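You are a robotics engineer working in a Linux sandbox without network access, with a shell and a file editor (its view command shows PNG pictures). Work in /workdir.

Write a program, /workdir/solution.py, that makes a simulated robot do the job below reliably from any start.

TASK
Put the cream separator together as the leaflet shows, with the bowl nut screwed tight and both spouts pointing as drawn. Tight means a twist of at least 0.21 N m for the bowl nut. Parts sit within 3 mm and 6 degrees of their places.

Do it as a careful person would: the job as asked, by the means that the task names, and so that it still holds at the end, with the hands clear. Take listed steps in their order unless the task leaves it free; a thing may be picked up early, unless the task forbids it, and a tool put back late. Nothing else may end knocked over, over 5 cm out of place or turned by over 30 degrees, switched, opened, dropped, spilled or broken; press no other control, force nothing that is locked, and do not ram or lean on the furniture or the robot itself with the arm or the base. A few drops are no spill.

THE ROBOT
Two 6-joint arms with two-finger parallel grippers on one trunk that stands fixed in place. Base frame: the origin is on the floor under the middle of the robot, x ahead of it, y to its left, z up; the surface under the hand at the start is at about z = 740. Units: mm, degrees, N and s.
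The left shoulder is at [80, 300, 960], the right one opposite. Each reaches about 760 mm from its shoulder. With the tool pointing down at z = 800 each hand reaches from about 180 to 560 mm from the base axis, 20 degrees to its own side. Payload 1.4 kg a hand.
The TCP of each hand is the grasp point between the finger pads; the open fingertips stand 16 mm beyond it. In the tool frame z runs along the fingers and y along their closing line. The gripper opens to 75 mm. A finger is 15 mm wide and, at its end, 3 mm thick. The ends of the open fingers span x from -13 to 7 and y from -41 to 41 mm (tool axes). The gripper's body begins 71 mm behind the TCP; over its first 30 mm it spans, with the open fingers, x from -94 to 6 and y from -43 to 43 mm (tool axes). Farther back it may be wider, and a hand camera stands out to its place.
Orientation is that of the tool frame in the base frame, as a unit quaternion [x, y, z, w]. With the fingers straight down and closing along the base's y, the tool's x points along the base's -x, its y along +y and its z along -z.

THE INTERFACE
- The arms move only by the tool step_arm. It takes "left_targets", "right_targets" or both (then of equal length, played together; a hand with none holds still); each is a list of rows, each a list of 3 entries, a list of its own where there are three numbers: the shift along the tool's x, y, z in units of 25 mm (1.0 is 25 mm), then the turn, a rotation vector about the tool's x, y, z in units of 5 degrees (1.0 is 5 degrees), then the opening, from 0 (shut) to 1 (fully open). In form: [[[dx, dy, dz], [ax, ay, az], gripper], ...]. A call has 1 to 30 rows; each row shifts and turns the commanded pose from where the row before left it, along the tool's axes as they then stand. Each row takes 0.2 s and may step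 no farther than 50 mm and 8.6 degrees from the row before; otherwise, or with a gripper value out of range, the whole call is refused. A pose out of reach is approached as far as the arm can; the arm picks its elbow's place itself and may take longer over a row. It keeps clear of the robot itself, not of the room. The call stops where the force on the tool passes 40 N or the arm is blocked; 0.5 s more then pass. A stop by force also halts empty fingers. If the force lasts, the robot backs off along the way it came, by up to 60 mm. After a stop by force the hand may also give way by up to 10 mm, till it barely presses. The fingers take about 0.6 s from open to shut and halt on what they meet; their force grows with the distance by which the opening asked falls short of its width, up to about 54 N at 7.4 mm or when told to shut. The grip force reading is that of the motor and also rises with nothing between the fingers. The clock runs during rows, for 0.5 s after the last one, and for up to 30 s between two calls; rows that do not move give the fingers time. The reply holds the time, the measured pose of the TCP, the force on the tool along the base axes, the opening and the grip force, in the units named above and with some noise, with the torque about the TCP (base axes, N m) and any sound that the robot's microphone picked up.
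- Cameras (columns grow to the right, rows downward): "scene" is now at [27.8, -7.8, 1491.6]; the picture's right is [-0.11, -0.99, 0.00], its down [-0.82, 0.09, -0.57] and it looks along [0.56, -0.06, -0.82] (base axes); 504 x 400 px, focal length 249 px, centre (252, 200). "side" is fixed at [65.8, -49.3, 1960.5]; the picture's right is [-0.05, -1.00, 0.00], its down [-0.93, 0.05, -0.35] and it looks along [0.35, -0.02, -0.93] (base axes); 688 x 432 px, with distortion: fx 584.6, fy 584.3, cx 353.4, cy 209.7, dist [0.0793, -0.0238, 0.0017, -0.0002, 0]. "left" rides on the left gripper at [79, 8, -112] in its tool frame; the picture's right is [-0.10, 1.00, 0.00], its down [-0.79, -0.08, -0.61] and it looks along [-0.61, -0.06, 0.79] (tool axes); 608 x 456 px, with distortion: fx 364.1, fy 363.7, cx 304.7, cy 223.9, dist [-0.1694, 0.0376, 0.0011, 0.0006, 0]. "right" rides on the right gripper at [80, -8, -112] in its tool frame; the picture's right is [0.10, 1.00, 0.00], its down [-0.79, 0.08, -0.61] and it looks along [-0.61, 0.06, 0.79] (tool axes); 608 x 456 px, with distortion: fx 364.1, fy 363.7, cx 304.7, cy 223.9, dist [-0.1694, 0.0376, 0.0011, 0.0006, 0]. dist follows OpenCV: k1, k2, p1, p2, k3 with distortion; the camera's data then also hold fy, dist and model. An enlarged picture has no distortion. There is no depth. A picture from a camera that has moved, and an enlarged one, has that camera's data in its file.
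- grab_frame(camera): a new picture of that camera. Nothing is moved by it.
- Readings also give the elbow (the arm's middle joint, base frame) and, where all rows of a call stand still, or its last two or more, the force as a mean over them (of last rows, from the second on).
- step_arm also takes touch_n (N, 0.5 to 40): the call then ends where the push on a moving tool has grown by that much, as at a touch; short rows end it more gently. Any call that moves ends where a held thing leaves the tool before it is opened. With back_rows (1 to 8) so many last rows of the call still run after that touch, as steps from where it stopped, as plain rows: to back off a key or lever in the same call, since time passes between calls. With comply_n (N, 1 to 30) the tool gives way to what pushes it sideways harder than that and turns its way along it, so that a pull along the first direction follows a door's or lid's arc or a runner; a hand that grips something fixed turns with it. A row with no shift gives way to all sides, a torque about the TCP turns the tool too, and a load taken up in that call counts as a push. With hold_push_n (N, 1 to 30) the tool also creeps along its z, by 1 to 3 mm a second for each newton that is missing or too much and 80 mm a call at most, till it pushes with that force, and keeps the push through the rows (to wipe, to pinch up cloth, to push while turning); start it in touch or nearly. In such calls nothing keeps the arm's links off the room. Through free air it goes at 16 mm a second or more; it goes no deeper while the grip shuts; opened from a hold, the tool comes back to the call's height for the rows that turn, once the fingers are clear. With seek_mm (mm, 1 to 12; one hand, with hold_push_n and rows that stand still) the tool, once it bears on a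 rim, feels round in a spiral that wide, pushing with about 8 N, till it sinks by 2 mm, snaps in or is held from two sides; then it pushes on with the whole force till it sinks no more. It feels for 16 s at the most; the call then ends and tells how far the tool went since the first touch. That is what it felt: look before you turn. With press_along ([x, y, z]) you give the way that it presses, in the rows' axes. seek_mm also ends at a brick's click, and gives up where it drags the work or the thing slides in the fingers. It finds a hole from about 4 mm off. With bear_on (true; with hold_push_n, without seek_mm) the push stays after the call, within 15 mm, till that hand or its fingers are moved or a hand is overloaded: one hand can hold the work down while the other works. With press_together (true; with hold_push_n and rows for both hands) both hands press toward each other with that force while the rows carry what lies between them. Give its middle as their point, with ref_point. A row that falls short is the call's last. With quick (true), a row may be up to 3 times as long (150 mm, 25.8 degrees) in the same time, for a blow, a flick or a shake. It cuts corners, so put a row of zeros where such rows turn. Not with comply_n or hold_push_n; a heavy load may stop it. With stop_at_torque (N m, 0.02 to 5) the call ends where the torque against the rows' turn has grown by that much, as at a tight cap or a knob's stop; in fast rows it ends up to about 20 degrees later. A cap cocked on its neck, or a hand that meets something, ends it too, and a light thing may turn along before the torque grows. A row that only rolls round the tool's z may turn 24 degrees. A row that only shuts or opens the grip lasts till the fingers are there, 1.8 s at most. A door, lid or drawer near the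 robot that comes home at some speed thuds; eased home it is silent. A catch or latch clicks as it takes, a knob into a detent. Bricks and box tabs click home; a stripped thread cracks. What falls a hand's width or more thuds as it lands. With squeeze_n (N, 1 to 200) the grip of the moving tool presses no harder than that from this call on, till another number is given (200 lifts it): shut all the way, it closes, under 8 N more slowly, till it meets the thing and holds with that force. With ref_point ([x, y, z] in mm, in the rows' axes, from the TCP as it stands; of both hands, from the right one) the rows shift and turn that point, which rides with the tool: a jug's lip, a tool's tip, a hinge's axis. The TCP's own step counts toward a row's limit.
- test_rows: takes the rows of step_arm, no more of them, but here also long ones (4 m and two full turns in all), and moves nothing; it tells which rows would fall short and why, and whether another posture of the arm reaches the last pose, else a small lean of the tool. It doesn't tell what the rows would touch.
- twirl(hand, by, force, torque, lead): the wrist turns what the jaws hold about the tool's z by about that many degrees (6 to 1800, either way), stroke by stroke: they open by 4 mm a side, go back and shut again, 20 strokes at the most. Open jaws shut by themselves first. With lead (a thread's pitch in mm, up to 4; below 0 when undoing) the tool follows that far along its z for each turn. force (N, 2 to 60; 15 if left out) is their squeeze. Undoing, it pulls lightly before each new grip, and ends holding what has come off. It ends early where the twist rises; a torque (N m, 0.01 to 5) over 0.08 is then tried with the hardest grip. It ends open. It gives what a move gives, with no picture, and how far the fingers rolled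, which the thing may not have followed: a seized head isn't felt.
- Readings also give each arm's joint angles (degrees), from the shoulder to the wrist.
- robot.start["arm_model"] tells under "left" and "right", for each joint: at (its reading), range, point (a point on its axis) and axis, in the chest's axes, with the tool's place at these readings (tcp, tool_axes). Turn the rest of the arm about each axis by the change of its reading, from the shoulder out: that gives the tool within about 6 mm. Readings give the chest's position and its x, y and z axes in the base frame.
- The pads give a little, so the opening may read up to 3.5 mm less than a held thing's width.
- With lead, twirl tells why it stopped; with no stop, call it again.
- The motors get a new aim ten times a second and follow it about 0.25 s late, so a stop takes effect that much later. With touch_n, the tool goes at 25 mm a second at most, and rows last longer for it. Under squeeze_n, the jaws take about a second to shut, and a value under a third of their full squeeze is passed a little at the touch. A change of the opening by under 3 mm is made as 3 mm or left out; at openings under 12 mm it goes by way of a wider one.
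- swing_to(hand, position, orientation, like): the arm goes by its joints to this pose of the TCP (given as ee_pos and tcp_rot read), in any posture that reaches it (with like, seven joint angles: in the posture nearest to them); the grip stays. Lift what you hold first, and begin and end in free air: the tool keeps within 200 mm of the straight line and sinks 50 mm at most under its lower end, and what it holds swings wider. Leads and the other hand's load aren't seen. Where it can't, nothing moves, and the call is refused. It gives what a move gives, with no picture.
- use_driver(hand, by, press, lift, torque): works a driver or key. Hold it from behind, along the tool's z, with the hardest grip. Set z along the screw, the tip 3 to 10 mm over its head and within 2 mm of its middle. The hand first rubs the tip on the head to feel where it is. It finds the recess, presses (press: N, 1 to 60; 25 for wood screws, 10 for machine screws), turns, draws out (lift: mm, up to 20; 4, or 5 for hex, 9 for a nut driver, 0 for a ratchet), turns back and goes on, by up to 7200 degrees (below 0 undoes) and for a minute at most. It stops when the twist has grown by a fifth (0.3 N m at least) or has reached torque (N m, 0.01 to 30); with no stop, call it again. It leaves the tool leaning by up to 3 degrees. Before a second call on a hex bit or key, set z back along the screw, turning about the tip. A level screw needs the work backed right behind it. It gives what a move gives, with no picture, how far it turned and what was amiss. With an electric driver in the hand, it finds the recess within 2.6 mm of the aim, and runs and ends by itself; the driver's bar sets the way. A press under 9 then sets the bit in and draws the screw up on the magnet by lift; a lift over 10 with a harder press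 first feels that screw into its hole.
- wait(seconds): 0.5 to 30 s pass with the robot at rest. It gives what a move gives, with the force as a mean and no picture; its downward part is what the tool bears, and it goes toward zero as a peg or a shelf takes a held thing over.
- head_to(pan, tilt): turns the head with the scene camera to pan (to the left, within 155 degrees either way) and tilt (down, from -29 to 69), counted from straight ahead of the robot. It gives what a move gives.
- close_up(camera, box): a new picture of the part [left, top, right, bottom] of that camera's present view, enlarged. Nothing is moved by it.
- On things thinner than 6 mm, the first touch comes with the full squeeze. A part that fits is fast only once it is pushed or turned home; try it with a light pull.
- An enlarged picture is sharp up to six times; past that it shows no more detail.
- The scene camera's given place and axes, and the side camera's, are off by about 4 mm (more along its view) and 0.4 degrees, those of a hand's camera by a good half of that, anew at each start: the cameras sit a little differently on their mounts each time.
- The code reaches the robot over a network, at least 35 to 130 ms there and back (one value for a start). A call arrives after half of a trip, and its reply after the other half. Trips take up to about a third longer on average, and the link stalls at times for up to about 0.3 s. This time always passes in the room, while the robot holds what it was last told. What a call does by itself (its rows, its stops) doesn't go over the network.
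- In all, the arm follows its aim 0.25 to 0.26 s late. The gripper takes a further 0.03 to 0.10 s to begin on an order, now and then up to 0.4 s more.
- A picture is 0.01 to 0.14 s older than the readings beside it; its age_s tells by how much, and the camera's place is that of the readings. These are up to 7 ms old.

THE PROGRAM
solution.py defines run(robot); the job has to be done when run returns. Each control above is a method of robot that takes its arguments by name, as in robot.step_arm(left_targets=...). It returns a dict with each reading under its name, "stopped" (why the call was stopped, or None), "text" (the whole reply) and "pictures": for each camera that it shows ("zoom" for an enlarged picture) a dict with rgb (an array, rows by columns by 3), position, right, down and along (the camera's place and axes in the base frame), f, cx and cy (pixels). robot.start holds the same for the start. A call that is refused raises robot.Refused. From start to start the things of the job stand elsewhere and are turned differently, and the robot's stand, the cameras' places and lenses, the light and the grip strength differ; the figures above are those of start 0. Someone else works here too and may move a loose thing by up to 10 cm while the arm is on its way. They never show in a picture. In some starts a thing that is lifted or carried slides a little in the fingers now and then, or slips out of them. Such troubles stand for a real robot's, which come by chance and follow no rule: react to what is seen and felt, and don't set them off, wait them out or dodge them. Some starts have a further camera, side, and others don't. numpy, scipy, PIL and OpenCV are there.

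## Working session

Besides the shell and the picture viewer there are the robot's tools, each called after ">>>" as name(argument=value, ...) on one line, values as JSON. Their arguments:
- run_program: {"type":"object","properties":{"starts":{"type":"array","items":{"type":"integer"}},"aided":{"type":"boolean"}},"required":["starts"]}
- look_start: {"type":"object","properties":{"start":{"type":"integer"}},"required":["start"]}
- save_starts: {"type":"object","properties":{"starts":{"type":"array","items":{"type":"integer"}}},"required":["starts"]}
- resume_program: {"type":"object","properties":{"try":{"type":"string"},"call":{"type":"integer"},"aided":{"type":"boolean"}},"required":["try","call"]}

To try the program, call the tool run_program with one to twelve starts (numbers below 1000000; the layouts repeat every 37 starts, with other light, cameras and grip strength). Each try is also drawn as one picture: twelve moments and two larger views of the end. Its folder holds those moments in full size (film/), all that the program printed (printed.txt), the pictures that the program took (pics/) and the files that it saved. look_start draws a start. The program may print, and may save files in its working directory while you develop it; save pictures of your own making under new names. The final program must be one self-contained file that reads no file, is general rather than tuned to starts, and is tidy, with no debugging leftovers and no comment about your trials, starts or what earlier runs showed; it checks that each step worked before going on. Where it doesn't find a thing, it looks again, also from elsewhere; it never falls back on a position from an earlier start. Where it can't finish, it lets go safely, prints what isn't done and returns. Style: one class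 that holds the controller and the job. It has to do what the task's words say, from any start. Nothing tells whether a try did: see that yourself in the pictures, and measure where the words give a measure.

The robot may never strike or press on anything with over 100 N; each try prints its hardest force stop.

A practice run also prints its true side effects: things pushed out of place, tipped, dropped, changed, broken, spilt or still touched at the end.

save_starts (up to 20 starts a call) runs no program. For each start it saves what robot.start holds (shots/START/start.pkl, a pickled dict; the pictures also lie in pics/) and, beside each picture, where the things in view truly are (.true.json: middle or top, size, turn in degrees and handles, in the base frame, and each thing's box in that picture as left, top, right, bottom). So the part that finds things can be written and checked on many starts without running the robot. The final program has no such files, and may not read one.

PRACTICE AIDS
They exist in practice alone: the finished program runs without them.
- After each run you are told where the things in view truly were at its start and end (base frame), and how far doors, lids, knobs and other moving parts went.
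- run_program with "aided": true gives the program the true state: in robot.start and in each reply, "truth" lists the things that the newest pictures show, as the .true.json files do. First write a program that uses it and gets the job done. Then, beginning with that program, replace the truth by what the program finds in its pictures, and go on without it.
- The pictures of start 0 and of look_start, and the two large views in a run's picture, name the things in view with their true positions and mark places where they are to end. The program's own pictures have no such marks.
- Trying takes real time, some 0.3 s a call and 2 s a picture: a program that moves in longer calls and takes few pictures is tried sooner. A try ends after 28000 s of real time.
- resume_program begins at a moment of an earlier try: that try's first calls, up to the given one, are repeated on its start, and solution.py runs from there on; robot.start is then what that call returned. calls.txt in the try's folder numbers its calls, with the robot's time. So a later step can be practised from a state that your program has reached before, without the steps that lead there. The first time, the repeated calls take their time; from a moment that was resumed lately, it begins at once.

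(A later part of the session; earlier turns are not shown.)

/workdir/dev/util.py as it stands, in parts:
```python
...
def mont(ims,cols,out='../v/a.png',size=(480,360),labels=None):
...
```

View /workdir/v/a.png

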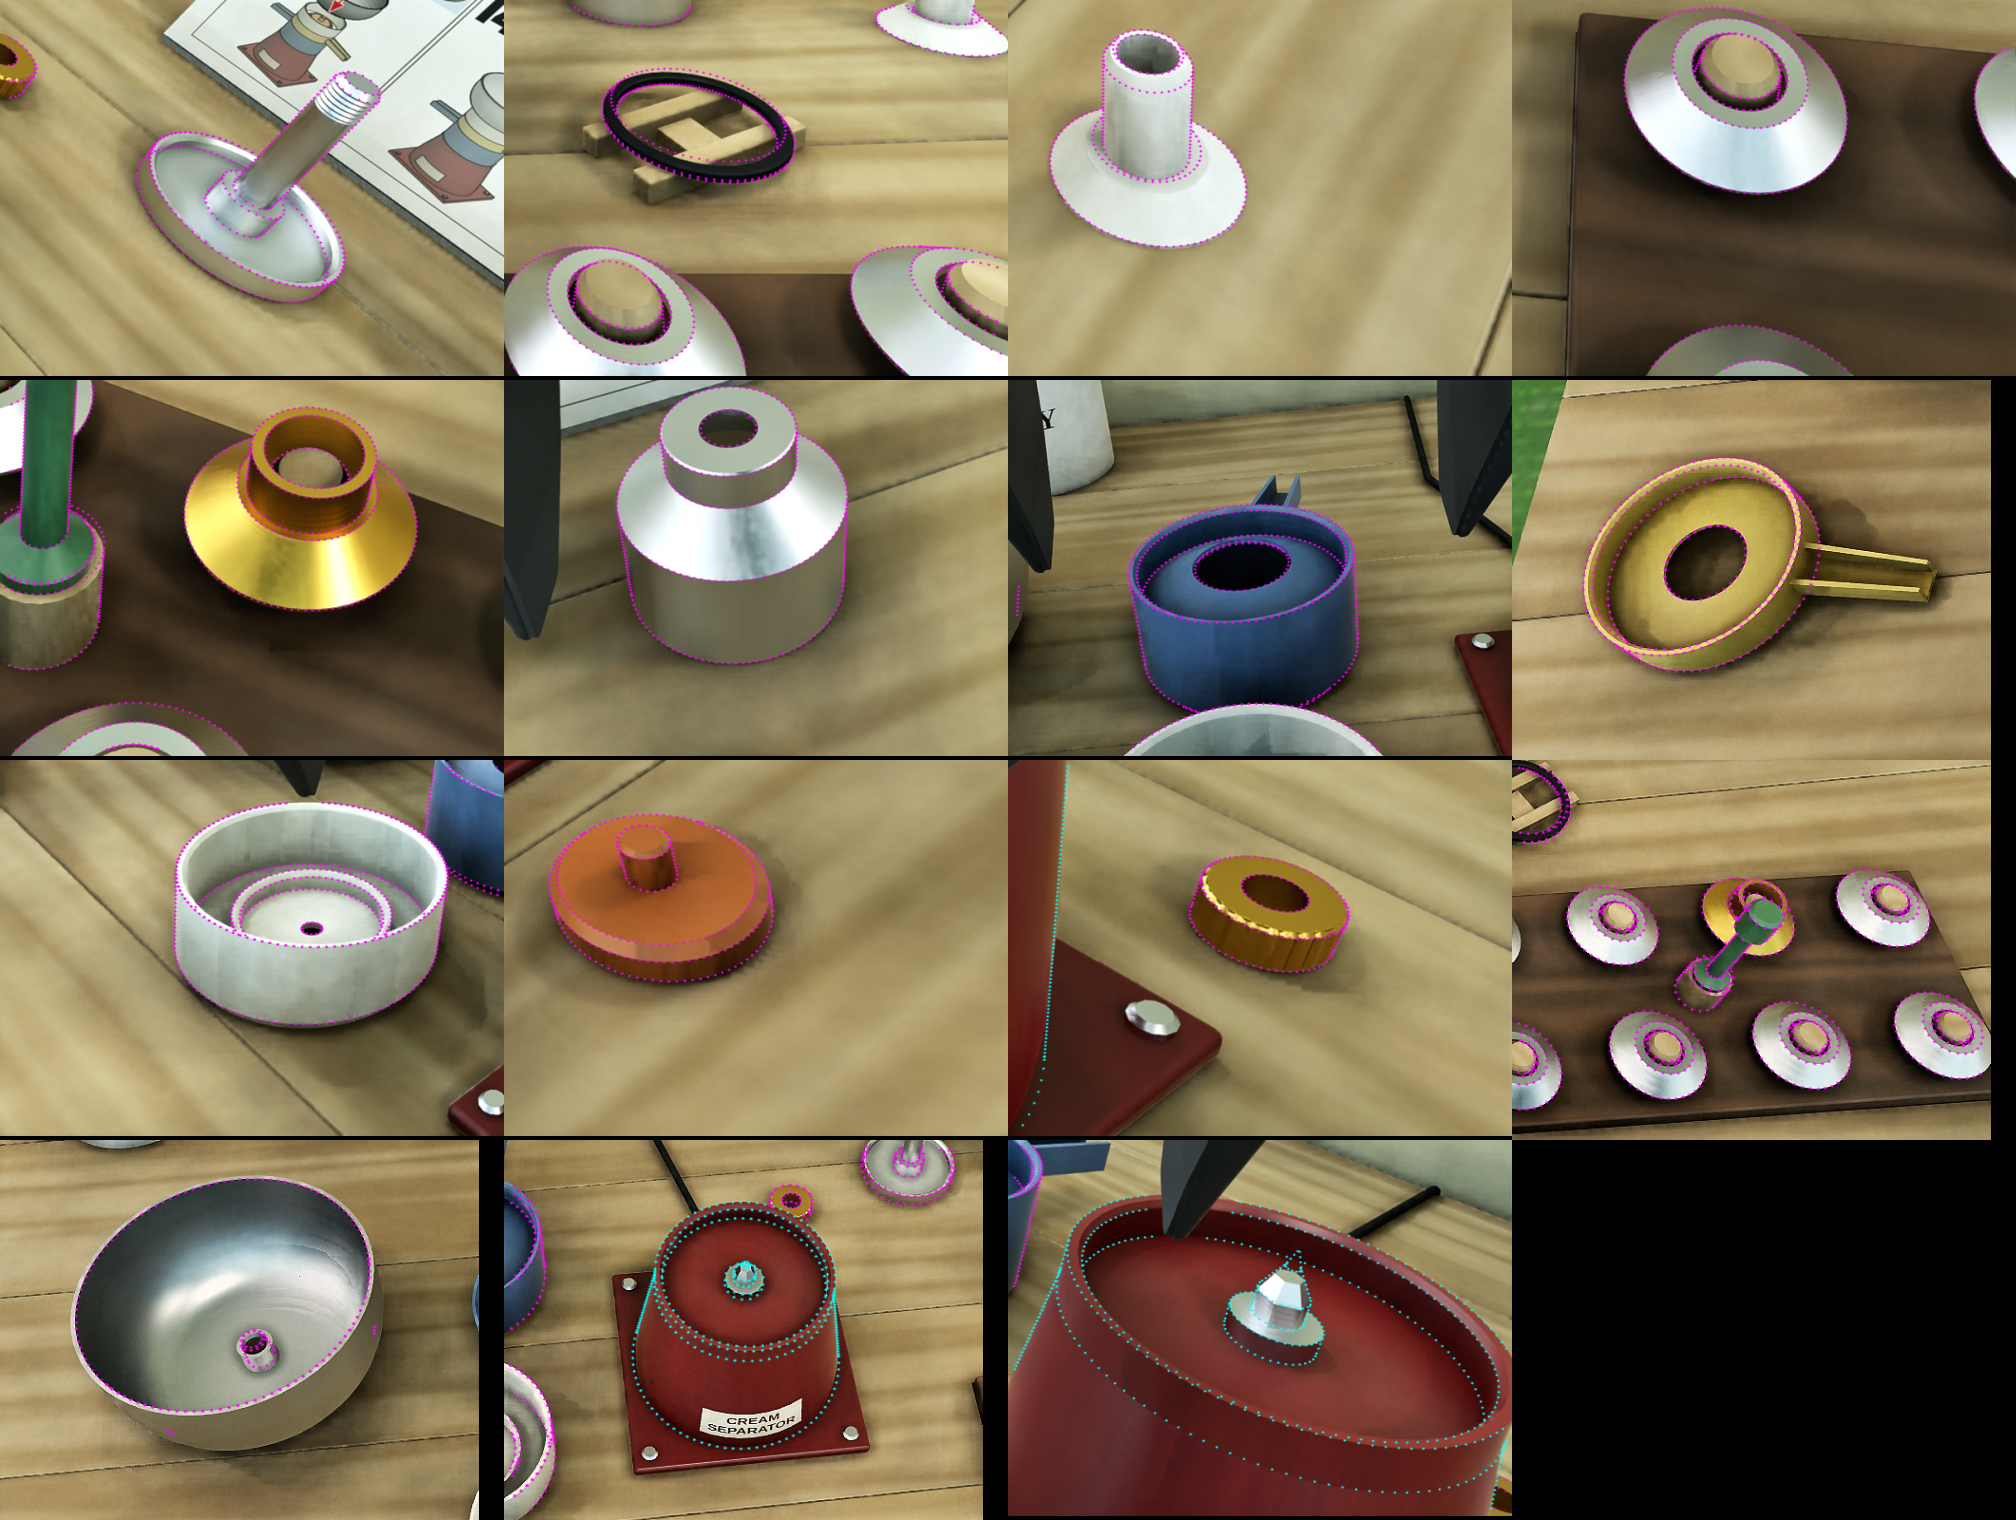

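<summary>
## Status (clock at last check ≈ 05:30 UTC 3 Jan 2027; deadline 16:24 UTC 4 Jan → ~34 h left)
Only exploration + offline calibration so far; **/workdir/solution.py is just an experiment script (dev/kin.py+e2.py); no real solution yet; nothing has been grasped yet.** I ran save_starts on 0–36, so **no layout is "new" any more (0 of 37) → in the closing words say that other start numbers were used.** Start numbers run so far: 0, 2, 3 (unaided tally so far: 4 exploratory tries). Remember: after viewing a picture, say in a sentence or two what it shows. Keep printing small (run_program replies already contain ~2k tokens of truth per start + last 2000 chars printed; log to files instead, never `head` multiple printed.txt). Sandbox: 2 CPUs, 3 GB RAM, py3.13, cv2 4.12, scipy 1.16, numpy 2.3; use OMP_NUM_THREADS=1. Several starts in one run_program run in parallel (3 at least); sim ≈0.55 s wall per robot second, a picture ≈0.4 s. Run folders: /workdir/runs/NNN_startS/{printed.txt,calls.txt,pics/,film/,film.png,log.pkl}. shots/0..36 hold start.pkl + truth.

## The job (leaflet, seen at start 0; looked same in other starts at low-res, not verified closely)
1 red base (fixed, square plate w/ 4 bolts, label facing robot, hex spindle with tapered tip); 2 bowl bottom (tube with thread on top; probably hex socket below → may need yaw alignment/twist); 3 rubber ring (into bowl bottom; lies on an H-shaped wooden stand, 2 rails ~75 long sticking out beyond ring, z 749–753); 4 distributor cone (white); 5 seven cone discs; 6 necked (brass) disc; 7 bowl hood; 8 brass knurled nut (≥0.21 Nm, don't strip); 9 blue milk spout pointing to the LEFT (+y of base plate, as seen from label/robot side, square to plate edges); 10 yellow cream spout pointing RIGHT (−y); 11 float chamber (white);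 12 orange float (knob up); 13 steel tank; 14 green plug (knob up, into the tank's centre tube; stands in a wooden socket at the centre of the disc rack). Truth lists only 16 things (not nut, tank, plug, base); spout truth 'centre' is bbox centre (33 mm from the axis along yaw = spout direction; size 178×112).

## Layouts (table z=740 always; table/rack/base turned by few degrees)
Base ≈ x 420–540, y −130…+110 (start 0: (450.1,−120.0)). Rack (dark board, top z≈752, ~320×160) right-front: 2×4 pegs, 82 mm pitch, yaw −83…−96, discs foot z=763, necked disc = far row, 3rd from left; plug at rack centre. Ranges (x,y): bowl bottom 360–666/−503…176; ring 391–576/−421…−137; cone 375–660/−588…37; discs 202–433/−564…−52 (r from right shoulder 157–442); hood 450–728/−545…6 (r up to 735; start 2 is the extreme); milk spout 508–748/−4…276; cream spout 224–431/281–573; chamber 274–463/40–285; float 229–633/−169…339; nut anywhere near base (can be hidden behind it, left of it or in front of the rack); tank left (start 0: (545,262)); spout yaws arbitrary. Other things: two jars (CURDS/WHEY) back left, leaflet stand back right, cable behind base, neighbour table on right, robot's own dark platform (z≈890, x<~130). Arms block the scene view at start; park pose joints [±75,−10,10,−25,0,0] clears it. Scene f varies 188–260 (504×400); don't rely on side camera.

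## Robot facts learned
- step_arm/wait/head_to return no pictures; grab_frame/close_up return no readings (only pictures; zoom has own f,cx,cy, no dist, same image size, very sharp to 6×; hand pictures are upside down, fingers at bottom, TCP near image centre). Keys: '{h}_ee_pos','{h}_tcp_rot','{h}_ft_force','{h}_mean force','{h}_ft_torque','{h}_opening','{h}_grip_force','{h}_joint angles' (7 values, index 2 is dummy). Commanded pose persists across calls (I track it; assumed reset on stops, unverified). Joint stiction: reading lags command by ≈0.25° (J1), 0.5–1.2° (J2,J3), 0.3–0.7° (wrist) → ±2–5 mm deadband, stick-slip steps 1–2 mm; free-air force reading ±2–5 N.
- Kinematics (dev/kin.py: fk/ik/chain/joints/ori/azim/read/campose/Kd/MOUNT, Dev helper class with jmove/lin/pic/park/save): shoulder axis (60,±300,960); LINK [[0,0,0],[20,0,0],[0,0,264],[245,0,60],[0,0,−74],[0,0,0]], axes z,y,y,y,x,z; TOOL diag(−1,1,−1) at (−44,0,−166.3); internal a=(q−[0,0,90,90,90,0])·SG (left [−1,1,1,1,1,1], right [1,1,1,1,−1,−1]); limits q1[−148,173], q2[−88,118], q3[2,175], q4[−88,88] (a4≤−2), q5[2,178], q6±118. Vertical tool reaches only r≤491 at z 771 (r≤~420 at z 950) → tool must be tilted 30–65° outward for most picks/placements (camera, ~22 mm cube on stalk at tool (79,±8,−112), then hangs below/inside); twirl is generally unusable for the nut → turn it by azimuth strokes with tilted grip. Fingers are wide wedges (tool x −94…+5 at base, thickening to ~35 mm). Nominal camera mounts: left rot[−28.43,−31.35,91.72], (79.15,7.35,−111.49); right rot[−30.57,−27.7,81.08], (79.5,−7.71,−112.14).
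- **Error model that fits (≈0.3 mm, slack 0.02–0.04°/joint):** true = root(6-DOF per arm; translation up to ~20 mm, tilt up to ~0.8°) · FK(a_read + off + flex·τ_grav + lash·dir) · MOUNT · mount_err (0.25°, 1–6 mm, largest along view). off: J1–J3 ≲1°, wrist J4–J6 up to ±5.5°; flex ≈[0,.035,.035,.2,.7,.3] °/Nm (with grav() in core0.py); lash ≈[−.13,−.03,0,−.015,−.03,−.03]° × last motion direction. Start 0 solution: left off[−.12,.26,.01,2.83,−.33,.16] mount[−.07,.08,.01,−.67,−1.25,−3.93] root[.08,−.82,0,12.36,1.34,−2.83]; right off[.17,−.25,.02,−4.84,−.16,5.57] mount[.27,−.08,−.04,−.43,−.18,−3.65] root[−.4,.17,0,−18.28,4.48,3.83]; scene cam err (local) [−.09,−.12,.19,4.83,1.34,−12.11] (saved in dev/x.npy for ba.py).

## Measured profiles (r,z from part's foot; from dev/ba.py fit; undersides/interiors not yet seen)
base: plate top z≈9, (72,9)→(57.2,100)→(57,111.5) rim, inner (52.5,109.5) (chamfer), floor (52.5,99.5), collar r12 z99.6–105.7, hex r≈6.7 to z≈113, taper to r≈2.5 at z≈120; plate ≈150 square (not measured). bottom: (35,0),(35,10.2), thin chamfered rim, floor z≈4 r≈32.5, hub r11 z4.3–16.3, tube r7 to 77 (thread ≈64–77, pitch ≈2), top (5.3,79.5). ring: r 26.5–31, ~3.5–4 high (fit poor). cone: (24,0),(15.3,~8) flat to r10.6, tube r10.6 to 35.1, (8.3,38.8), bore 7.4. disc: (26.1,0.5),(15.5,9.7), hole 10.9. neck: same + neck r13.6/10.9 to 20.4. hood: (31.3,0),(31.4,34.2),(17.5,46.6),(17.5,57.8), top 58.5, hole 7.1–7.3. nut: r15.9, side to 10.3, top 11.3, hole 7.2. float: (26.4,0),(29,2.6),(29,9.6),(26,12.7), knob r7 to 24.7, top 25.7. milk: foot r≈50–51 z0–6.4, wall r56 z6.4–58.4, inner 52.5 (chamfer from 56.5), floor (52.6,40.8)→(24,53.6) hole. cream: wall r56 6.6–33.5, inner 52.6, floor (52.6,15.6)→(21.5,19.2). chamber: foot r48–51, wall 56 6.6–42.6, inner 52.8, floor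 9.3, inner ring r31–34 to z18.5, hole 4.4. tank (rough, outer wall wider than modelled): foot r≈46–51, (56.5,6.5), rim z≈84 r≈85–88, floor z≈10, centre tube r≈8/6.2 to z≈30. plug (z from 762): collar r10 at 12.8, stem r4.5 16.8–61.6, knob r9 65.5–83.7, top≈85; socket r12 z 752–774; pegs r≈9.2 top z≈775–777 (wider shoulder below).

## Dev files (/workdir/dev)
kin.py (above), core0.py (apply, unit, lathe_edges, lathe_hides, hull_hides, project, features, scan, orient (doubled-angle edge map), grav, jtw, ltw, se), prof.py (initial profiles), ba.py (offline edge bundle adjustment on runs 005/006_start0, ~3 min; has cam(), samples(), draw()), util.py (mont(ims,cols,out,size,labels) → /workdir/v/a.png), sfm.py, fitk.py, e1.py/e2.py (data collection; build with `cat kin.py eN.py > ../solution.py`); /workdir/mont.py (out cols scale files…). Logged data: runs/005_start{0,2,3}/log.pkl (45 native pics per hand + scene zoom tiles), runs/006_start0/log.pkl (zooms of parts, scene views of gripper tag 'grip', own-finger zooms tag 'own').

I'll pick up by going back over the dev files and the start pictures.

```bash
cd /workdir; ls; ls dev; cat dev/kin.py; cat dev/core0.py; cat dev/prof.py
```

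```text
dev
mont.py
pics
runs
shots
solution.py
start0
t.py
v
ba.py
core0.py
e1.py
e2.py
fitk.py
kin.py
prof.py
sfm.py
sfm_005_start0.pkl
sfm_005_start2.pkl
sfm_005_start3.pkl
t.py
util.py
x.npy
import numpy as np, time, pickle
import cv2
from scipy.spatial.transform import Rotation as Ro
np.set_printoptions(precision=2,suppress=True,linewidth=200)
SH={'left':np.array([60.,300,960]),'right':np.array([60.,-300,960])}
SG={'left':np.array([-1,1,1,1,1,1.]),'right':np.array([1,1,1,1,-1,-1.])}
Q0=np.array([0,0,90,90,90,0.])
LINK=np.array([[0,0,0],[20,0,0],[0,0,264],[245,0,60],[0,0,-74],[0,0,0.]])
AX=np.eye(3)[[2,1,1,1,0,2]]
def pose(R=None,p=(0,0,0)):
    T=np.eye(4)
    if R is not None:T[:3,:3]=R
    T[:3,3]=p;return T
def rot(v): return cv2.Rodrigues(np.radians(np.asarray(v,float)))[0]
def rv(R): return Ro.from_matrix(R[:3,:3]).as_rotvec(degrees=True)
inv=np.linalg.inv
TOOL=pose(np.diag([-1.,1,-1]),(-44,0,-166.3))
def joints(r,h): return (np.delete(r[h+'_joint angles'],2)-Q0)*SG[h]
def chain(h,a):
    T=pose(None,SH[h]);o=[]
    for j in range(6):
        T=T@pose(rot(AX[j]*a[j]),LINK[j]);o.append(T)
    return o+[T@TOOL]
def fk(h,a): return chain(h,a)[-1]
def ik(h,T):
    F=T@inv(TOOL);W=F[:3,3]-SH[h]
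    a1=np.degrees(np.arctan2(W[1],W[0]))
    M=rot([0,0,-a1])@F[:3,:3]
    p,a5,a6=Ro.from_matrix(M).as_euler('YXZ',degrees=True)
    r=np.hypot(W[0],W[1])-20+74*np.sin(np.radians(p));z=W[2]+74*np.cos(np.radians(p))
    d=np.hypot(r,z);L=np.hypot(245,60)
    if d>264+L-0.5: return None
    a2=np.degrees(np.arctan2(r,z)-np.arccos((264**2+d*d-L*L)/(2*264*d)))
    a3=90-np.degrees(np.arccos((264**2+L*L-d*d)/(2*264*L)))+np.degrees(np.arctan2(60,245))
    return np.array([a1,a2,a3,p-a2-a3,a5,a6])
def read(r,h): return pose(Ro.from_quat(r[h+'_tcp_rot']).as_matrix(),r[h+'_ee_pos'])
def ori(az,tilt,roll=0): return rot([0,0,az])@rot([0,-tilt,0])@rot([0,0,roll])@np.diag([-1.,1,-1])
def azim(h,p): return np.degrees(np.arctan2(p[1]-SH[h][1],p[0]-SH[h][0]))
class Dev:
    def __init__(s,robot):
        s.rb=robot;s.r=robot.start;s.log=[]
        if 'left_ee_pos' not in s.r: s.r=robot.wait(seconds=0.5)
        s.cmd={h:read(s.r,h) for h in SH};s.g={h:1.0 for h in SH}
    def rows(s,h,Ts,g=None):
        if g is not None:s.g[h]=g
        o=[]
        for T in Ts:
            D=inv(s.cmd[h])@T;o.append([list(map(float,D[:3,3]/25)),list(map(float,rv(D)/5)),float(s.g[h])]);s.cmd[h]=T
        return o
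    def play(s,h,Ts,g=None,**k):
        for i in range(0,len(Ts),30):
            s.r=s.rb.step_arm(**{h+'_targets':s.rows(h,Ts[i:i+30],g)},**k)
            s.log.append(('move',h,s.cmd[h],{k:v for k,v in s.r.items() if k!='truth'}))
            if s.r['stopped']:
                print('STOP',s.r['stopped']);s.cmd[h]=read(s.r,h);break
        return s.r
    def jmove(s,h,T,g=None,**k):
        a=ik(h,s.cmd[h]);b=ik(h,T) if np.ndim(T)==2 else np.array(T,float)
        n=1
        while 1:
            Ts=[fk(h,a+(b-a)*t) for t in np.linspace(0,1,n+1)]
            if all(np.linalg.norm((inv(A)@B)[:3,3])<45 and np.linalg.norm(rv(inv(A)@B))<8 for A,B in zip(Ts,Ts[1:])):break
            n+=1
        return s.play(h,Ts[1:]+[Ts[-1]],g,**k)
    def lin(s,h,T,step=20,g=None,**k):
        A=s.cmd[h];D=inv(A)@T;n=int(max(np.linalg.norm(D[:3,3])/step,np.linalg.norm(rv(D))/6))+1
        return s.play(h,[A@pose(rot(rv(D)*t),D[:3,3]*t) for t in np.linspace(0,1,n+1)[1:]],g,**k)
    def pic(s,cam,box=None,tag=''):
        r=s.rb.grab_frame(camera=cam) if box is None else s.rb.close_up(camera=cam,box=[int(x) for x in box])
        p=r['pictures'][cam if box is None else 'zoom']
        s.log.append(('pic',cam,p,{k:v for k,v in s.r.items() if k not in('truth','pictures')},r.get('truth'),tag,box))
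        return p
    def save(s): pickle.dump(s.log,open('log.pkl','wb'))
    def park(s,h):
        sg=1 if h=='left' else -1
        s.jmove(h,[sg*75,-10,10,-25,0,0])
def campose(p):
    R=np.array([p['right'],p['down'],p['along']]).T;u,_,v=np.linalg.svd(R);return pose(u@v,p['position'])
def Kd(p): return np.array([[p['f'],0,p['cx']-.5],[0,p.get('fy',p['f']),p['cy']-.5],[0,0,1]]),np.array(p.get('dist',np.zeros(5)),float)
MOUNT={'left':pose(rot([-28.43,-31.35,91.72]),[79.15,7.35,-111.49]),'right':pose(rot([-30.57,-27.7,81.08]),[79.5,-7.71,-112.14])}
from kin import *
from types import SimpleNamespace as NS
from scipy.spatial import ConvexHull
def apply(T,P): return np.asarray(P)@T[:3,:3].T+T[:3,3]
def unit(v): return v/np.maximum(np.linalg.norm(v,axis=-1,keepdims=True),1e-9)
def lathe_edges(prof,eye,step,smooth=()):
    """points, tangents, outward normals, vertex index, share of next vertex"""
    out=[]
    seg=np.diff(prof,axis=0);nrm=unit(np.c_[seg[:,1],-seg[:,0]])
    rho,phi=np.hypot(*eye[:2]),np.arctan2(eye[1],eye[0])
    for i,(r,z) in enumerate(prof):
        if r>1 and i not in smooth:
            a=phi+np.linspace(0,2*np.pi,int(np.clip(6.28*r/step,12,120)),endpoint=False);c,s=np.cos(a),np.sin(a)
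            n=unit(nrm[max(i-1,0)]+nrm[min(i,len(nrm)-1)]);o=0*a
            out.append(np.c_[r*c,r*s,z+o,-s,c,o,n[0]*c,n[0]*s,n[1]+o,i+o,o])
    for i,(d,n) in enumerate(zip(seg,nrm)):
        L=np.hypot(*d)
        if abs(n[0])<1e-3 or L<2.5:continue
        k=(prof[i,0]-n[1]*(eye[2]-prof[i,1])/n[0])/rho
        if abs(k)>=1 or n[0]<0:continue
        m=int(max(1,L/step*1.5));t=(np.arange(m)+.5)/m;o=0*t
        for a in phi+np.arccos(k)*np.array([1,-1]):
            c,s=np.cos(a),np.sin(a);r,z=(prof[i]+t[:,None]*d).T
            out.append(np.c_[r*c,r*s,z,d[0]*c/L+o,d[0]*s/L+o,d[1]/L+o,n[0]*c+o,n[0]*s+o,n[1]+o,i+o,t])
    return np.vstack(out)
def lathe_hides(prof,eye,P):
    d=unit(eye-P)[:,None];p=P[:,None]
    r0,z0=prof[:-1].T;dr,dz=np.diff(prof,axis=0).T;dz=np.where(abs(dz)<1e-2,1e-2,dz);k=dr/dz
    m=r0+k*(p[...,2]-z0);q=k*d[...,2]
    a=d[...,0]**2+d[...,1]**2-q*q;b=p[...,0]*d[...,0]+p[...,1]*d[...,1]-m*q;c=p[...,0]**2+p[...,1]**2-m*m
    disc=b*b-a*c;root=np.sqrt(abs(disc));hit=np.zeros(len(P),bool)
    for s in (1,-1):
        t=(-b+s*root)/a;u=(p[...,2]+t*d[...,2]-z0)/dz
        hit|=((disc>0)&(t>0.05)&(u>=0)&(u<=1)).any(1)
    return hit
def hull_hides(eq,eye,P):
    a=P@eq[:,:3].T+eq[:,3];b=eq[:,:3]@eye+eq[:,3]
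    t=a/(a-b+1e-12)
    return (np.where(a>b,t,0).max(1).clip(0,None)<np.where(a<b,t,1).min(1).clip(None,1))
def project(p,Y):
    x,y=Y[...,0]/Y[...,2],Y[...,1]/Y[...,2];k1,k2,p1,p2,k3=p.get('dist',np.zeros(5));r=x*x+y*y;s=1+r*(k1+r*(k2+r*k3))
    return np.stack([(x*s+2*p1*x*y+p2*(r+2*x*x))*p['f']+p['cx']-.5,(y*s+p1*(r+2*y*y)+2*p2*x*y)*p.get('fy',p['f'])+p['cy']-.5],-1)
def features(rgb):
    g=np.log(cv2.GaussianBlur(rgb.astype(np.float32),(0,0),.7)+60)
    return g@np.array([[.33,.9,.45],[.34,-.9,.45],[.33,0,-.9]],np.float32)
def scan(img,uv,n,R,K=3):
    s=np.arange(-R-2,R+2.01,1.);t=np.c_[-n[:,1],n[:,0]];pr=0
    for k in (-2,-1,0,1,2):
        m=(uv[:,None]+s[None,:,None]*n[:,None]+k*t[:,None]).astype(np.float32)
        pr=pr+cv2.remap(img,m,None,cv2.INTER_LINEAR,borderMode=cv2.BORDER_REPLICATE)
    g=np.linalg.norm(pr[:,2:]-pr[:,:-2],axis=2)/5
    a,b,c=g[:,:-2],g[:,1:-1],g[:,2:]
    pk=(b>a)&(b>=c)&(b>.035)
    off=s[2:-2]+np.where(pk,.5*(a-c)/np.minimum(a-2*b+c,-1e-9),0);st=b*pk
    i=np.argsort(-st,1)[:,:K]
    return np.take_along_axis(off,i,1),np.take_along_axis(st,i,1)
MASS=[(1,[0,0,130],1.4),(2,[120,0,55],1.0),(3,[0,0,-50],.45),(4,[0,0,-10],.4),(5,[-10,0,-80],.8)]
def grav(h,a):
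    C=chain(h,a);t=np.zeros(6)
    for k,p,m in MASS:
        P=C[k]@np.r_[p,1]
        for j in range(k+1): t[j]+=np.cross((P-C[j][:,3])[:3]/1000,[0,0,-9.81*m])@(C[j][:3,:3]@AX[j])
    return t
def jtw(h,a):
    C=chain(h,a);w=np.array([C[j][:3,:3]@AX[j] for j in range(6)])*np.pi/180
    return np.c_[w,np.cross([c[:3,3] for c in C[:6]],w)].T
def ltw(T):
    w=T[:3,:3].T*np.pi/180
    return np.r_[np.c_[w,np.cross(T[:3,3],w)],np.c_[np.zeros((3,3)),T[:3,:3].T]].T
def se(v): return pose(rot(v[:3]),v[3:])
def orient(img):
    gx,gy=cv2.Sobel(img,-1,1,0,scale=.25),cv2.Sobel(img,-1,0,1,scale=.25)
    a,b,c=(gx*gx).sum(2),(gy*gy).sum(2),(gx*gy).sum(2)
    return np.dstack([a-b,2*c])/(a+b+.12**2)[...,None]
PROF={
'base':[(0,0),(76,8),(56,108),(56,120),(52,120),(52,110),(13,110),(13,118),(7,118),(7,125),(3.5,131),(0,131)],
'bottom':[(0,0),(35,0),(35,11),(33,11),(32,4),(10.5,4),(10.5,17),(7.5,17),(7.5,64),(7,78),(5.5,80),(0,80)],
'ring':[(26.5,0),(31,0),(31,4),(26.5,4),(26.5,0.1)],
'cone':[(0,0),(24,0.5),(15,8),(11,8),(11,35),(9,39),(8,39),(8,5)],
'disc':[(0,0),(25.7,0.5),(16,10),(12,10),(12,8)],
'neck':[(0,0),(25.7,0.5),(16,10),(14.5,10),(14.5,21),(12,21),(12,8)],
'hood':[(0,0),(31.5,0),(31.5,35),(17,48),(17,58),(16,59),(8,59),(8,56)],
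'nut':[(0,0),(16,0),(16,12),(15,13),(7,13),(7,0)],
'float':[(0,0),(24,0),(29,3),(29,11),(26,14),(7,14),(7,25),(6,26),(0,26)],
'milk':[(50,0),(51,6),(56,6),(56,59),(53,59),(52,46),(26,55),(26,53)],
'cream':[(50,0),(51,6),(56,6),(56,34),(53,34),(52,18),(22,24),(22,22)],
'chamber':[(0,0),(50,0),(51,6),(56,6),(56,43),(53,43),(52,10),(34,10),(34,16),(31,16),(31,10),(5,10),(5,6)],
'tank':[(0,0),(50,0),(56,7),(72,22),(82,45),(86,75),(84,75),(80,45),(70,24),(50,10),(10,10),(10,25),(7,25),(7,5)],
}
PROF['plug']=[(0,0),(5,0),(6,15),(11,15),(11,17),(5.5,22),(5.5,70),(10,76),(10,95),(8.5,97),(0,97)]
PROF['socket']=[(13,12),(13,37),(7,37)]
PROF['peg']=[(9,12),(9,36),(7.5,38),(0,38)]
PROF['base'][1]=(72,8)
PROF['base']=[(0,0),(72,8),(56,106),(56,117),(52.5,117),(51.5,108),(12,108),(12,115),(6.2,115),(6.2,123),(2.8,129),(0,129)]
PROF['bottom']=[(0,0),(35,0),(35,10),(33.5,10),(32.5,3),(11,3),(11,16),(7,16),(7,64),(7,78),(5.5,80),(0,80)]
PROF['disc']=[(0,0),(26,1),(15.3,10),(11,10),(11,8)]
PROF['neck']=[(0,0),(26,1),(15.3,10),(13.4,10),(13.4,21),(11,21),(11,8)]
PROF['hood']=[(0,0),(31.3,0),(31.3,35),(17.5,47),(17.5,59),(7.3,59),(7.3,56)]
PROF['nut']=[(0,0),(16,0),(16,11),(15,12),(7,12),(7,0)]
PROF['float']=[(0,0),(27,0),(29,2.5),(29,10),(26,13),(7,13),(7,25),(6,26),(0,26)]
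PROF['plug']=[(0,0),(5,0),(6,14),(10,14),(10,16),(4.5,20),(4.5,64),(9,70),(9,90),(8,92),(0,92)]
PROF['socket']=[(12,12),(12,35),(7,35)]
PROF['peg']=[(9.5,12),(9.5,35),(7.5,38),(0,38)]
```

```bash
cd /workdir; cat dev/ba.py; cat dev/util.py; cat dev/e2.py; cat shots/0/pics/000_scene.true.json | head -c 3000
```

```text
from core0 import *
from util import *
from prof import PROF
import os,sys
L=[l for r in('006','005') for l in pickle.load(open(f'../runs/{r}_start0/log.pkl','rb'))]
pics=[];cmd={};last={};lash={h:np.zeros(6) for h in SH};k=0
for l in L:
    if l[0]=='move':
        h=l[1];cmd[h]=ik(h,l[2]);a=joints(l[3],h);lash[h]=np.clip(lash[h]+(a-last.get(h,a))/.2,-1,1);last[h]=a;k+=1;continue
    if l[5] in('own','rack') or (l[1]=='scene' and l[5] in('','grip')):continue
    p=NS(cam=l[1],d=l[2],tag=l[5],k=k,zoom=l[6] is not None)
    if p.cam!='scene':
        p.a=ik(p.cam,read(l[3],p.cam));p.g=grav(p.cam,p.a);p.lash=lash[p.cam].copy();p.lag=cmd[p.cam]-p.a
    pics.append(p)
del L
mask={}
for h in SH:
    m=np.percentile([cv2.cvtColor(p.d['rgb'],cv2.COLOR_RGB2GRAY) for p in pics if p.cam==h and not p.zoom],70,axis=0)
    mask[h]=cv2.erode((m>110).astype(np.uint8),np.ones((9,9)));nat=[p.d for p in pics if p.cam==h and not p.zoom][0]
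O=[('base',446,-119,740),('bottom',608,-280,740),('ring',480,-379,749),('cone',558,-528,740),('neck',377,-482,763),('hood',604,-399,740),('milk',539,64,740),('cream',353.7,385.5,740),('chamber',393,67,740),('float',293,-104,740),('nut',582,-185,740),('tank',545,265,740),('plug',338,-440,762),('socket',338,-440,740)]
for x,y in[(301,-315),(298,-397),(295,-479),(292,-561),(383,-318),(380,-400),(374,-564)]:O+=[('disc',x,y,763),('peg',x,y,740)]
SM={'tank':(3,4,7,8,9),'bottom':(8,)}
x0=[];sd=[]
def var(v,s):
    v=np.ravel(v);i=len(x0);x0.extend(v);sd.extend(np.broadcast_to(np.ravel(s),v.shape));return np.arange(i,i+len(v))
OFF={'left':[-.1,.5,0,2.7,-.43,.14],'right':[0.1,-.22,-.3,-4.35,-.13,5.5]}
V={h:NS(off=var(OFF[h],.5),flex=var([0,.035,.035,.2,.7,.3],[1e-3,.005,.005,.03,.05,.05]),lash=var([-.13,0,0,0,-.05,-.03],.1),mount=var([0,0,0,0,0,-3],[.3]*3+[2.5]*3),root=var([0,0,0,8 if h=='left' else -15,0,0],[.1]*3+[15]*3)) for h in SH}
VS=var(np.zeros(6),[.5]*3+[5]*3)
VP={n:var(p,np.where(np.array(p)==0,.002,2.)).reshape(-1,2) for n,p in PROF.items()}
VO=[var(o[1:],[.2,.2,.002 if o[3]==740 else .2] if o[0] in('bottom','ring','cone','neck','hood','chamber','float','disc') else [10,10,.002]) for o in O]
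VK={k:var(np.zeros(6),.05) for k in {p.k for p in pics if p.cam!='scene'}}
x0=np.array(x0,float);sd=np.array(sd);x=x0.copy()
def cam(p):
    if p.cam=='scene':
        T=campose(p.d)@se(x[VS]);return T,VS,ltw(T)
    v=V[p.cam];a=p.a+x[v.off]+x[v.flex]*p.g+x[v.lash]*p.lash+x[VK[p.k]];S=pose(None,SH[p.cam]);T=S@se(x[v.root])@inv(S)@fk(p.cam,a)@MOUNT[p.cam]@se(x[v.mount]);J=jtw(p.cam,a);J[3:]+=np.cross(x[v.root][3:],J[:3].T).T
    return T,np.r_[v.off,v.flex,v.lash,VK[p.k],v.mount,v.root],np.c_[J,J*p.g,J*p.lash,J,ltw(T),ltw(S)]
def samples(p,T,o,px=7):
    n=O[o][0];c=x[VO[o]];eye=T[:3,3]-c;Y=apply(inv(T),c+[0,0,20])
    if Y[2]<50 or np.hypot(*Y[:2])>1.6*Y[2]:return
    pr=x[VP[n]];E=lathe_edges(pr,eye,px*Y[2]/p.d['f'],SM.get(n,()));Y=apply(inv(T),E[:,:3]+c);uv=project(p.d,Y);H,W=p.d['rgb'].shape[:2]
    ok=(uv>6).all(1)&(uv<[W-7,H-7]).all(1)&(Y[:,2]>30)&(np.hypot(Y[:,0],Y[:,1])<1.3*Y[:,2])
    if p.cam!='scene':
        m=project(nat,Y).astype(int).clip(0,[607,455]);ok&=mask[p.cam][m[:,1],m[:,0]]>0
    E=E[ok]
    for j in range(len(O)):
        if len(E)<5:return
        cj=x[VO[j]]
        if j==o or np.linalg.norm(cj-c)<260 and np.linalg.norm(cj-T[:3,3])<np.linalg.norm(eye)+40: E=E[~lathe_hides(x[VP[O[j][0]]],T[:3,3]-cj,E[:,:3]+.15*E[:,6:9]+c-cj)]
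    if len(E)>=5:return E
def step(shift,R,c,freeprof):
    global x
    H=np.diag(1/sd**2);
    if not freeprof:
        for v in VP.values():H[v.ravel(),v.ravel()]*=1e4
    g=H@(x0-x);tot=[];st={}
    for p in pics:
        T,ic,B=cam(p);img=features(p.d['rgb']);Ti=inv(T)
        if shift:om=cv2.GaussianBlur(orient(img),(0,0),2.5 if p.zoom else 1.2)
        for o in range(len(O)):
            if shift and O[o][0] in('peg','socket'):continue
            E=samples(p,T,o)
            if E is None:continue
            P=E[:,:3]+x[VO[o]];uv=project(p.d,apply(Ti,P));A=np.stack([(project(p.d,apply(Ti,P+.01*e))-uv)*100 for e in np.eye(3)],2)
            t=unit(np.einsum('nij,nj->ni',A,E[:,3:6]));n=np.c_[t[:,1],-t[:,0]];sh=np.zeros(2);ppm=p.d['f']/apply(Ti,P)[:,2].mean()
            if shift:
                if len(E)<25:continue
                r=shift*ppm;G=np.stack(np.meshgrid(*[np.linspace(-r,r,31)]*2),-1).reshape(-1,2)
                s=(cv2.remap(om,(G[:,None]+uv).astype(np.float32),None,1)*np.c_[n[:,0]**2-n[:,1]**2,2*n[:,0]*n[:,1]]).sum(2).mean(1);sh=G[s.argmax()]
            off,s=scan(img,uv+sh,n,int(max(2,R*ppm)))
            sig=max(.4,c*ppm);j=(np.log(s/(s+.15)+1e-9)-.5*(off/(2*sig))**2).argmax(1);off=off[np.arange(len(j)),j];s=s[np.arange(len(j)),j]
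            w=s/(s+.1)/(1+(off/sig)**2)**2/(.5**2+(.1*ppm)**2)*min(1,40/len(E))*(1 if ppm>1.3 else .15)
            if shift:w=w/(w.sum()+1e-3)*30/ppm**2/np.sqrt(1+(np.linalg.norm(sh)/ppm/1.)**2)/(1+(np.linalg.norm(sh)/ppm/(shift/2))**2)
            r=off+n@sh;gq=np.einsum('ni,nij->nj',n,A)
            ip=VP[O[o][0]];Jp=np.zeros((len(E),len(ip)+1,2));d=np.c_[(gq[:,:2]*unit(E[:,:2])).sum(1),gq[:,2]];vi=E[:,9].astype(int)
            Jp[np.arange(len(E)),vi]=d*(1-E[:,10:]);Jp[np.arange(len(E)),vi+1]+=d*E[:,10:]
            J=np.c_[-np.c_[np.cross(P,gq),gq]@B,gq,Jp[:,:-1].reshape(len(E),-1)];I=np.r_[ic,VO[o],ip.ravel()]
            H[np.ix_(I,I)]+=J.T@(J*w[:,None]);g[I]+=J.T@(w*r);tot+=list(abs(r[s>0])/ppm)
    x=x+np.linalg.solve(H,g);print(shift,R,c,len(tot),np.median(tot),flush=True)
    return np.sqrt(np.diag(inv(H)))
def draw(p,s=1):
    im=cv2.resize(p.d['rgb'],None,fx=s,fy=s,interpolation=cv2.INTER_CUBIC);T=cam(p)[0]
    for o in range(len(O)):
        E=samples(p,T,o,8)
        if E is None:continue
        for u,v in (project(p.d,apply(inv(T),E[:,:3]+x[VO[o]]))+.5)*s-.5:cv2.circle(im,(int(u*16),int(v*16)),12,(255,0,255) if O[o][0]!='base' else (0,255,255),-1,cv2.LINE_AA,4)
    return im if p.cam=='scene' else im[::-1,::-1]
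def report():
    for h in SH:print(h,{k:x[v] for k,v in vars(V[h]).items()})
    print(x[VS]);print([(o[0],x[v]) for o,v in zip(O,VO)][:16])
    for n,v in VP.items():print(n,' '.join('(%.1f,%.1f)'%tuple(a) for a in x[v]))
    print('slack',np.std([x[v] for v in VK.values()],0))
if __name__=='__main__':
    for a in[(20,2,1,0),(16,2,1,0),(14,2,1,0),(12,2,1,0),(10,2,1,0),(10,2,1,0),(8,2,1,0),(8,3,1,1),(8,3,1,1),(6,2,1,1),(6,2,1,1),(0,4,1.5,1),(0,3,1,1),(0,3,1,1),(0,2,.7,1),(0,2,.5,1),(0,2,.4,1),(0,1.5,.3,1),(0,1.5,.25,1),(0,1,.2,1)]:step(*a)
    np.save('x.npy',x);report()
    ims=[]
    for n in ['bottom','ring','cone','disc2','neck','hood','milk','cream','chamber','float','nut','plug','tank','base','spindle']:
        ims+=[draw([p for p in pics if p.tag==n][-1])]
    mont(ims,4,size=(504,380))
import cv2,numpy as np
def mont(ims,cols,out='../v/a.png',size=(480,360),labels=None):
    o=[]
    for k,i in enumerate(ims):
        s=min(size[0]/i.shape[1],size[1]/i.shape[0]);i=cv2.resize(np.ascontiguousarray(i),None,fx=s,fy=s,interpolation=cv2.INTER_AREA if s<1 else cv2.INTER_CUBIC)[:size[1],:size[0]]
        c=np.zeros((size[1],size[0],3),np.uint8);c[:i.shape[0],:i.shape[1]]=i
        if labels is not None: cv2.putText(c,str(labels[k]),(3,14),0,0.5,(255,0,255),1)
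        o.append(c)
    while len(o)%cols:o.append(o[0]*0)
    cv2.imwrite(out,np.vstack([np.hstack(o[j:j+cols]) for j in range(0,len(o),cols)])[:,:,::-1])
OFF={'left':np.array([.1,.9,.06,2.83,-.37,.07]),'right':np.array([0,.37,-.57,-4.34,-.08,5.5])}
def run(robot):
    d=Dev(robot);rng=np.random.default_rng(1)
    O={'bottom':(608,-280,780,55),'ring':(480,-379,750,48),'cone':(558,-528,759,36),'disc':(301,-315,765,36),'disc2':(383,-318,765,36),'neck':(377,-482,770,36),'hood':(604,-399,769,48),'milk':(565,58,769,100),'cream':(348,353,757,100),'chamber':(393,67,761,70),'float':(293,-104,753,38),'nut':(582,-185,746,26),'plug':(338,-440,810,70),'tank':(545,262,780,115),'base':(440,-120,800,125),'spindle':(440,-120,860,40),'rack':(338,-440,760,170)}
    def zoom(cam,C,n,X,rad):
        p=robot.start['pictures'][cam];Y=inv(C)@np.r_[X,1]
        if Y[2]<60 or np.hypot(*Y[:2])/Y[2]>1.2:return
        u,v=cv2.projectPoints(Y[None,:3],np.zeros(3),np.zeros(3),*Kd(p))[0][0,0];H,W=p['rgb'].shape[:2]
        s=rad*p['f']/Y[2]
        if cam!='scene' and not(s*.8<u<W-s*.8 and s*.8<v and (v+s*.7<190 or (abs(u-304)+s*.7<85 and v+s*.7<345) or (abs(u-304)-s*.7>150 and v+s*.7<260))):return
        s=max(s,H/12)
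        d.pic(cam,[max(0,u-s*W/H),max(0,v-s),min(W,u+s*W/H),min(H,v+s)],n)
    def true(h): return fk(h,joints(d.r,h)+OFF[h])
    try:
        for h in SH: d.park(h)
        S=campose(d.pic('scene'))
        for n,o in O.items(): zoom('scene',S,n,o[:3],o[3])
        for h in SH:
            sg=1 if h=='left' else -1
            P=[]
            while len(P)<22:
                p=np.array([rng.uniform(250,600),sg*rng.uniform(0,520),rng.uniform(860,960)])
                T=pose(ori(azim(h,p)+rng.uniform(-70,70),rng.uniform(0,35),rng.uniform(-40,40)),p)
                a=ik(h,T)
                if a is None or a[3]>-5 or a[2]<-60 or abs(a[5])>100 or a[2]>70: continue
                c=(T@MOUNT[h])[:3,3]
                if any(np.hypot(*(q[:2]-o[:2]))<o[2]+70 and q[2]<o[3]+55 for q in (p,c) for o in np.array([(440,-120,70,880),(338,-440,10,870),(545,262,90,830)])):continue
                P.append(T)
            P.sort(key=lambda T:-sg*ik(h,T)[0])
            for T in P:
                a=ik(h,T);up=a+[0,-8,-5,-20,0,0]
                d.jmove(h,up);d.jmove(h,a);d.pic(h)
                for n,o in O.items():
                    if np.linalg.norm(true(h)[:3,3]-o[:3])<330: zoom(h,true(h)@MOUNT[h],n,o[:3],o[3])
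                d.jmove(h,up)
            d.park(h)
        G=np.array([400,-40,1010.])
        for (az,ti,ro,g) in [(20,45,0,1),(0,75,0,.6),(30,80,85,1),(30,80,-85,.3),(70,85,0,1),(60,30,0,0),(0,20,60,.6)]:
            d.jmove('right',pose(ori(az,ti,ro),G),g);d.r=robot.wait(seconds=1)
            for k,(p,az2,t2) in enumerate([((420,170,1020),-90,45),((300,170,1090),-70,30)]):
                d.jmove('left',pose(ori(az2,t2),p));d.pic('left',None,'grip');d.pic('left',[130,0,480,262],'grip')
            zoom('scene',S,'grip',(true('right')@[0,0,-60,1])[:3],130);zoom('scene',S,'grip',(true('right')@[0,0,-30,1])[:3],70)
            d.pic('right',None,'own');d.pic('right',[180,130,430,317],'own')
    finally: d.save()
{"time_s": 0.0, "things": [{"name": "bowl bottom", "centre": [608.0, -280.0, 780.0], "size": [70.0, 70.0, 80.0], "yaw": 97.0, "tilt": 0, "foot_top_z": [740.0, 820.0], "box": [296, 166, 314, 188]}, {"name": "rubber ring", "centre": [480.0, -379.0, 751.0], "size": [62.0, 62.0, 4.0], "yaw": -68.0, "tilt": 0, "foot_top_z": [749.0, 753.0], "box": [331, 197, 349, 212]}, {"name": "distributor cone", "centre": [558.0, -528.0, 759.0], "size": [48.0, 48.0, 39.0], "yaw": 40.0, "tilt": 0, "foot_top_z": [740.0, 779.0], "box": [364, 177, 377, 190]}, {"name": "cone disc", "centre": [301.0, -315.0, 768.0], "size": [52.0, 51.0, 10.0], "yaw": -92.0, "tilt": 0, "foot_top_z": [763.0, 773.0], "box": [331, 243, 347, 259]}, {"name": "cone disc", "centre": [298.0, -397.0, 768.0], "size": [52.0, 51.0, 10.0], "yaw": -92.0, "tilt": 0, "foot_top_z": [763.0, 773.0], "box": [356, 241, 373, 257]}, {"name": "cone disc", "centre": [295.0, -479.0, 768.0], "size": [52.0, 51.0, 10.0], "yaw": -92.0, "tilt": 0, "foot_top_z": [763.0, 773.0], "box": [381, 240, 398, 255]}, {"name": "cone disc", "centre":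 [292.0, -561.0, 768.0], "size": [52.0, 51.0, 10.0], "yaw": -92.0, "tilt": 0, "foot_top_z": [763.0, 773.0], "box": [406, 238, 424, 253]}, {"name": "cone disc", "centre": [383.0, -318.0, 768.0], "size": [52.0, 51.0, 10.0], "yaw": -92.0, "tilt": 0, "foot_top_z": [763.0, 773.0], "box": [324, 221, 340, 235]}, {"name": "cone disc", "centre": [380.0, -400.0, 768.0], "size": [52.0, 51.0, 10.0], "yaw": -92.0, "tilt": 0, "foot_top_z": [763.0, 773.0], "box": [348, 219, 364, 233]}, {"name": "cone disc", "centre": [374.0, -564.0, 768.0], "size": [52.0, 51.0, 10.0], "yaw": -92.0, "tilt": 0, "foot_top_z": [763.0, 773.0], "box": [396, 216, 412, 230]}, {"name": "necked disc", "centre": [377.0, -482.0, 773.0], "size": [52.0, 51.0, 21.0], "yaw": -92.0, "tilt": 0, "foot_top_z": [763.0, 784.0], "box": [372, 218, 389, 232]}, {"name": "bowl hood", "centre": [604.0, -399.0, 769.0], "size": [63.0, 63.0, 59.0], "yaw": -117.0, "tilt": 0, "foot_top_z": [740.0, 799.0], "box": [327, 166, 345, 185]}, {"name": "milk spout", "centre": [571.0, 56.0, 769.0], "size": [178.0, 112.0, 59.0], "yaw": -14.0, "tilt": 0, "foot_top_z": [740.0, 799.0], "box": [199, 170, 232, 215]}, {"name": "cream spout", "centre": [348.0, 353.0, 757.0], "size": [178.0, 112.0, 34.0], "yaw": -100.0, "tilt": 0, "foot_top_z": [740.0, 774.0], "box": [93, 240, 156, 277]}, {"name": "float chamber", "centre": [393.0, 67.0, 761.0], "size": [112.0, 112.0, 43.0], "yaw": -179.0, "tilt": 0, "foot_top_z": [740.0, 783.0], "box": [198, 218, 234, 254]}, {"name": "float", "centre": [293.0, -104.0, 753.0], "size": [58.0, 58.0, 26.0], "yaw": -144.0, "tilt": 0, "foot_top_z": [740.0, 766.0], "box": [263, 253, 282, 272]}]}
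```

View /workdir/start0/pics/000_side.png

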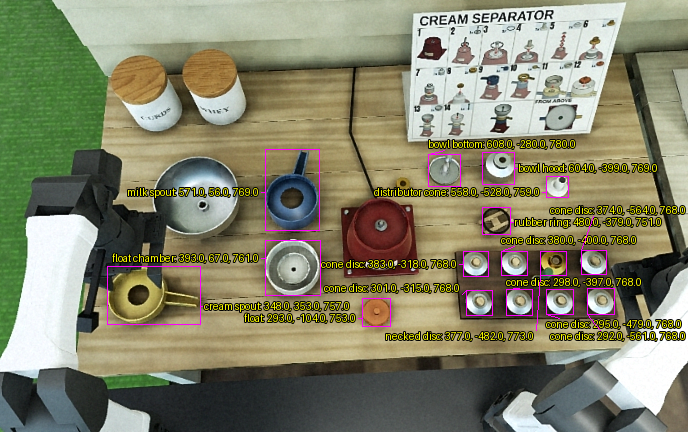

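The side view shows start 0: the red base in the middle, the disc rack at the front right, the spouts, chamber and tank on the left, and the leaflet at the back. Next I'll look again at the logged close-ups of the parts and the gripper.

```bash
cd /workdir/dev; cat > t.py <<'E'
from core0 import *
from util import *
L=pickle.load(open('../runs/006_start0/log.pkl','rb'))
P=[l for l in L if l[0]=='pic']
ims=[]
for n in ['bottom','ring','cone','disc2','neck','hood','milk','cream','chamber','float','nut','plug','tank','base','spindle']:
    l=[p for p in P if p[5]==n][-1];ims.append(l[2]['rgb'] if l[1]=='scene' else l[2]['rgb'][::-1,::-1])
mont(ims,4,size=(480,360))
g=[p for p in P if p[5]=='grip' and p[1]=='scene']
mont([p[2]['rgb'] for p in g],4,out='../v/b.png',size=(504,400))
E
python t.py; ls ../v ../runs
```

```text
../runs:
003_start0
004_start0
005_start0
005_start2
005_start3
006_start0

../v:
a.png
b.png
scene0.png
scene18.png
scene27.png
scene9.png
side0.png
side18.png
side27.png
side9.png
```

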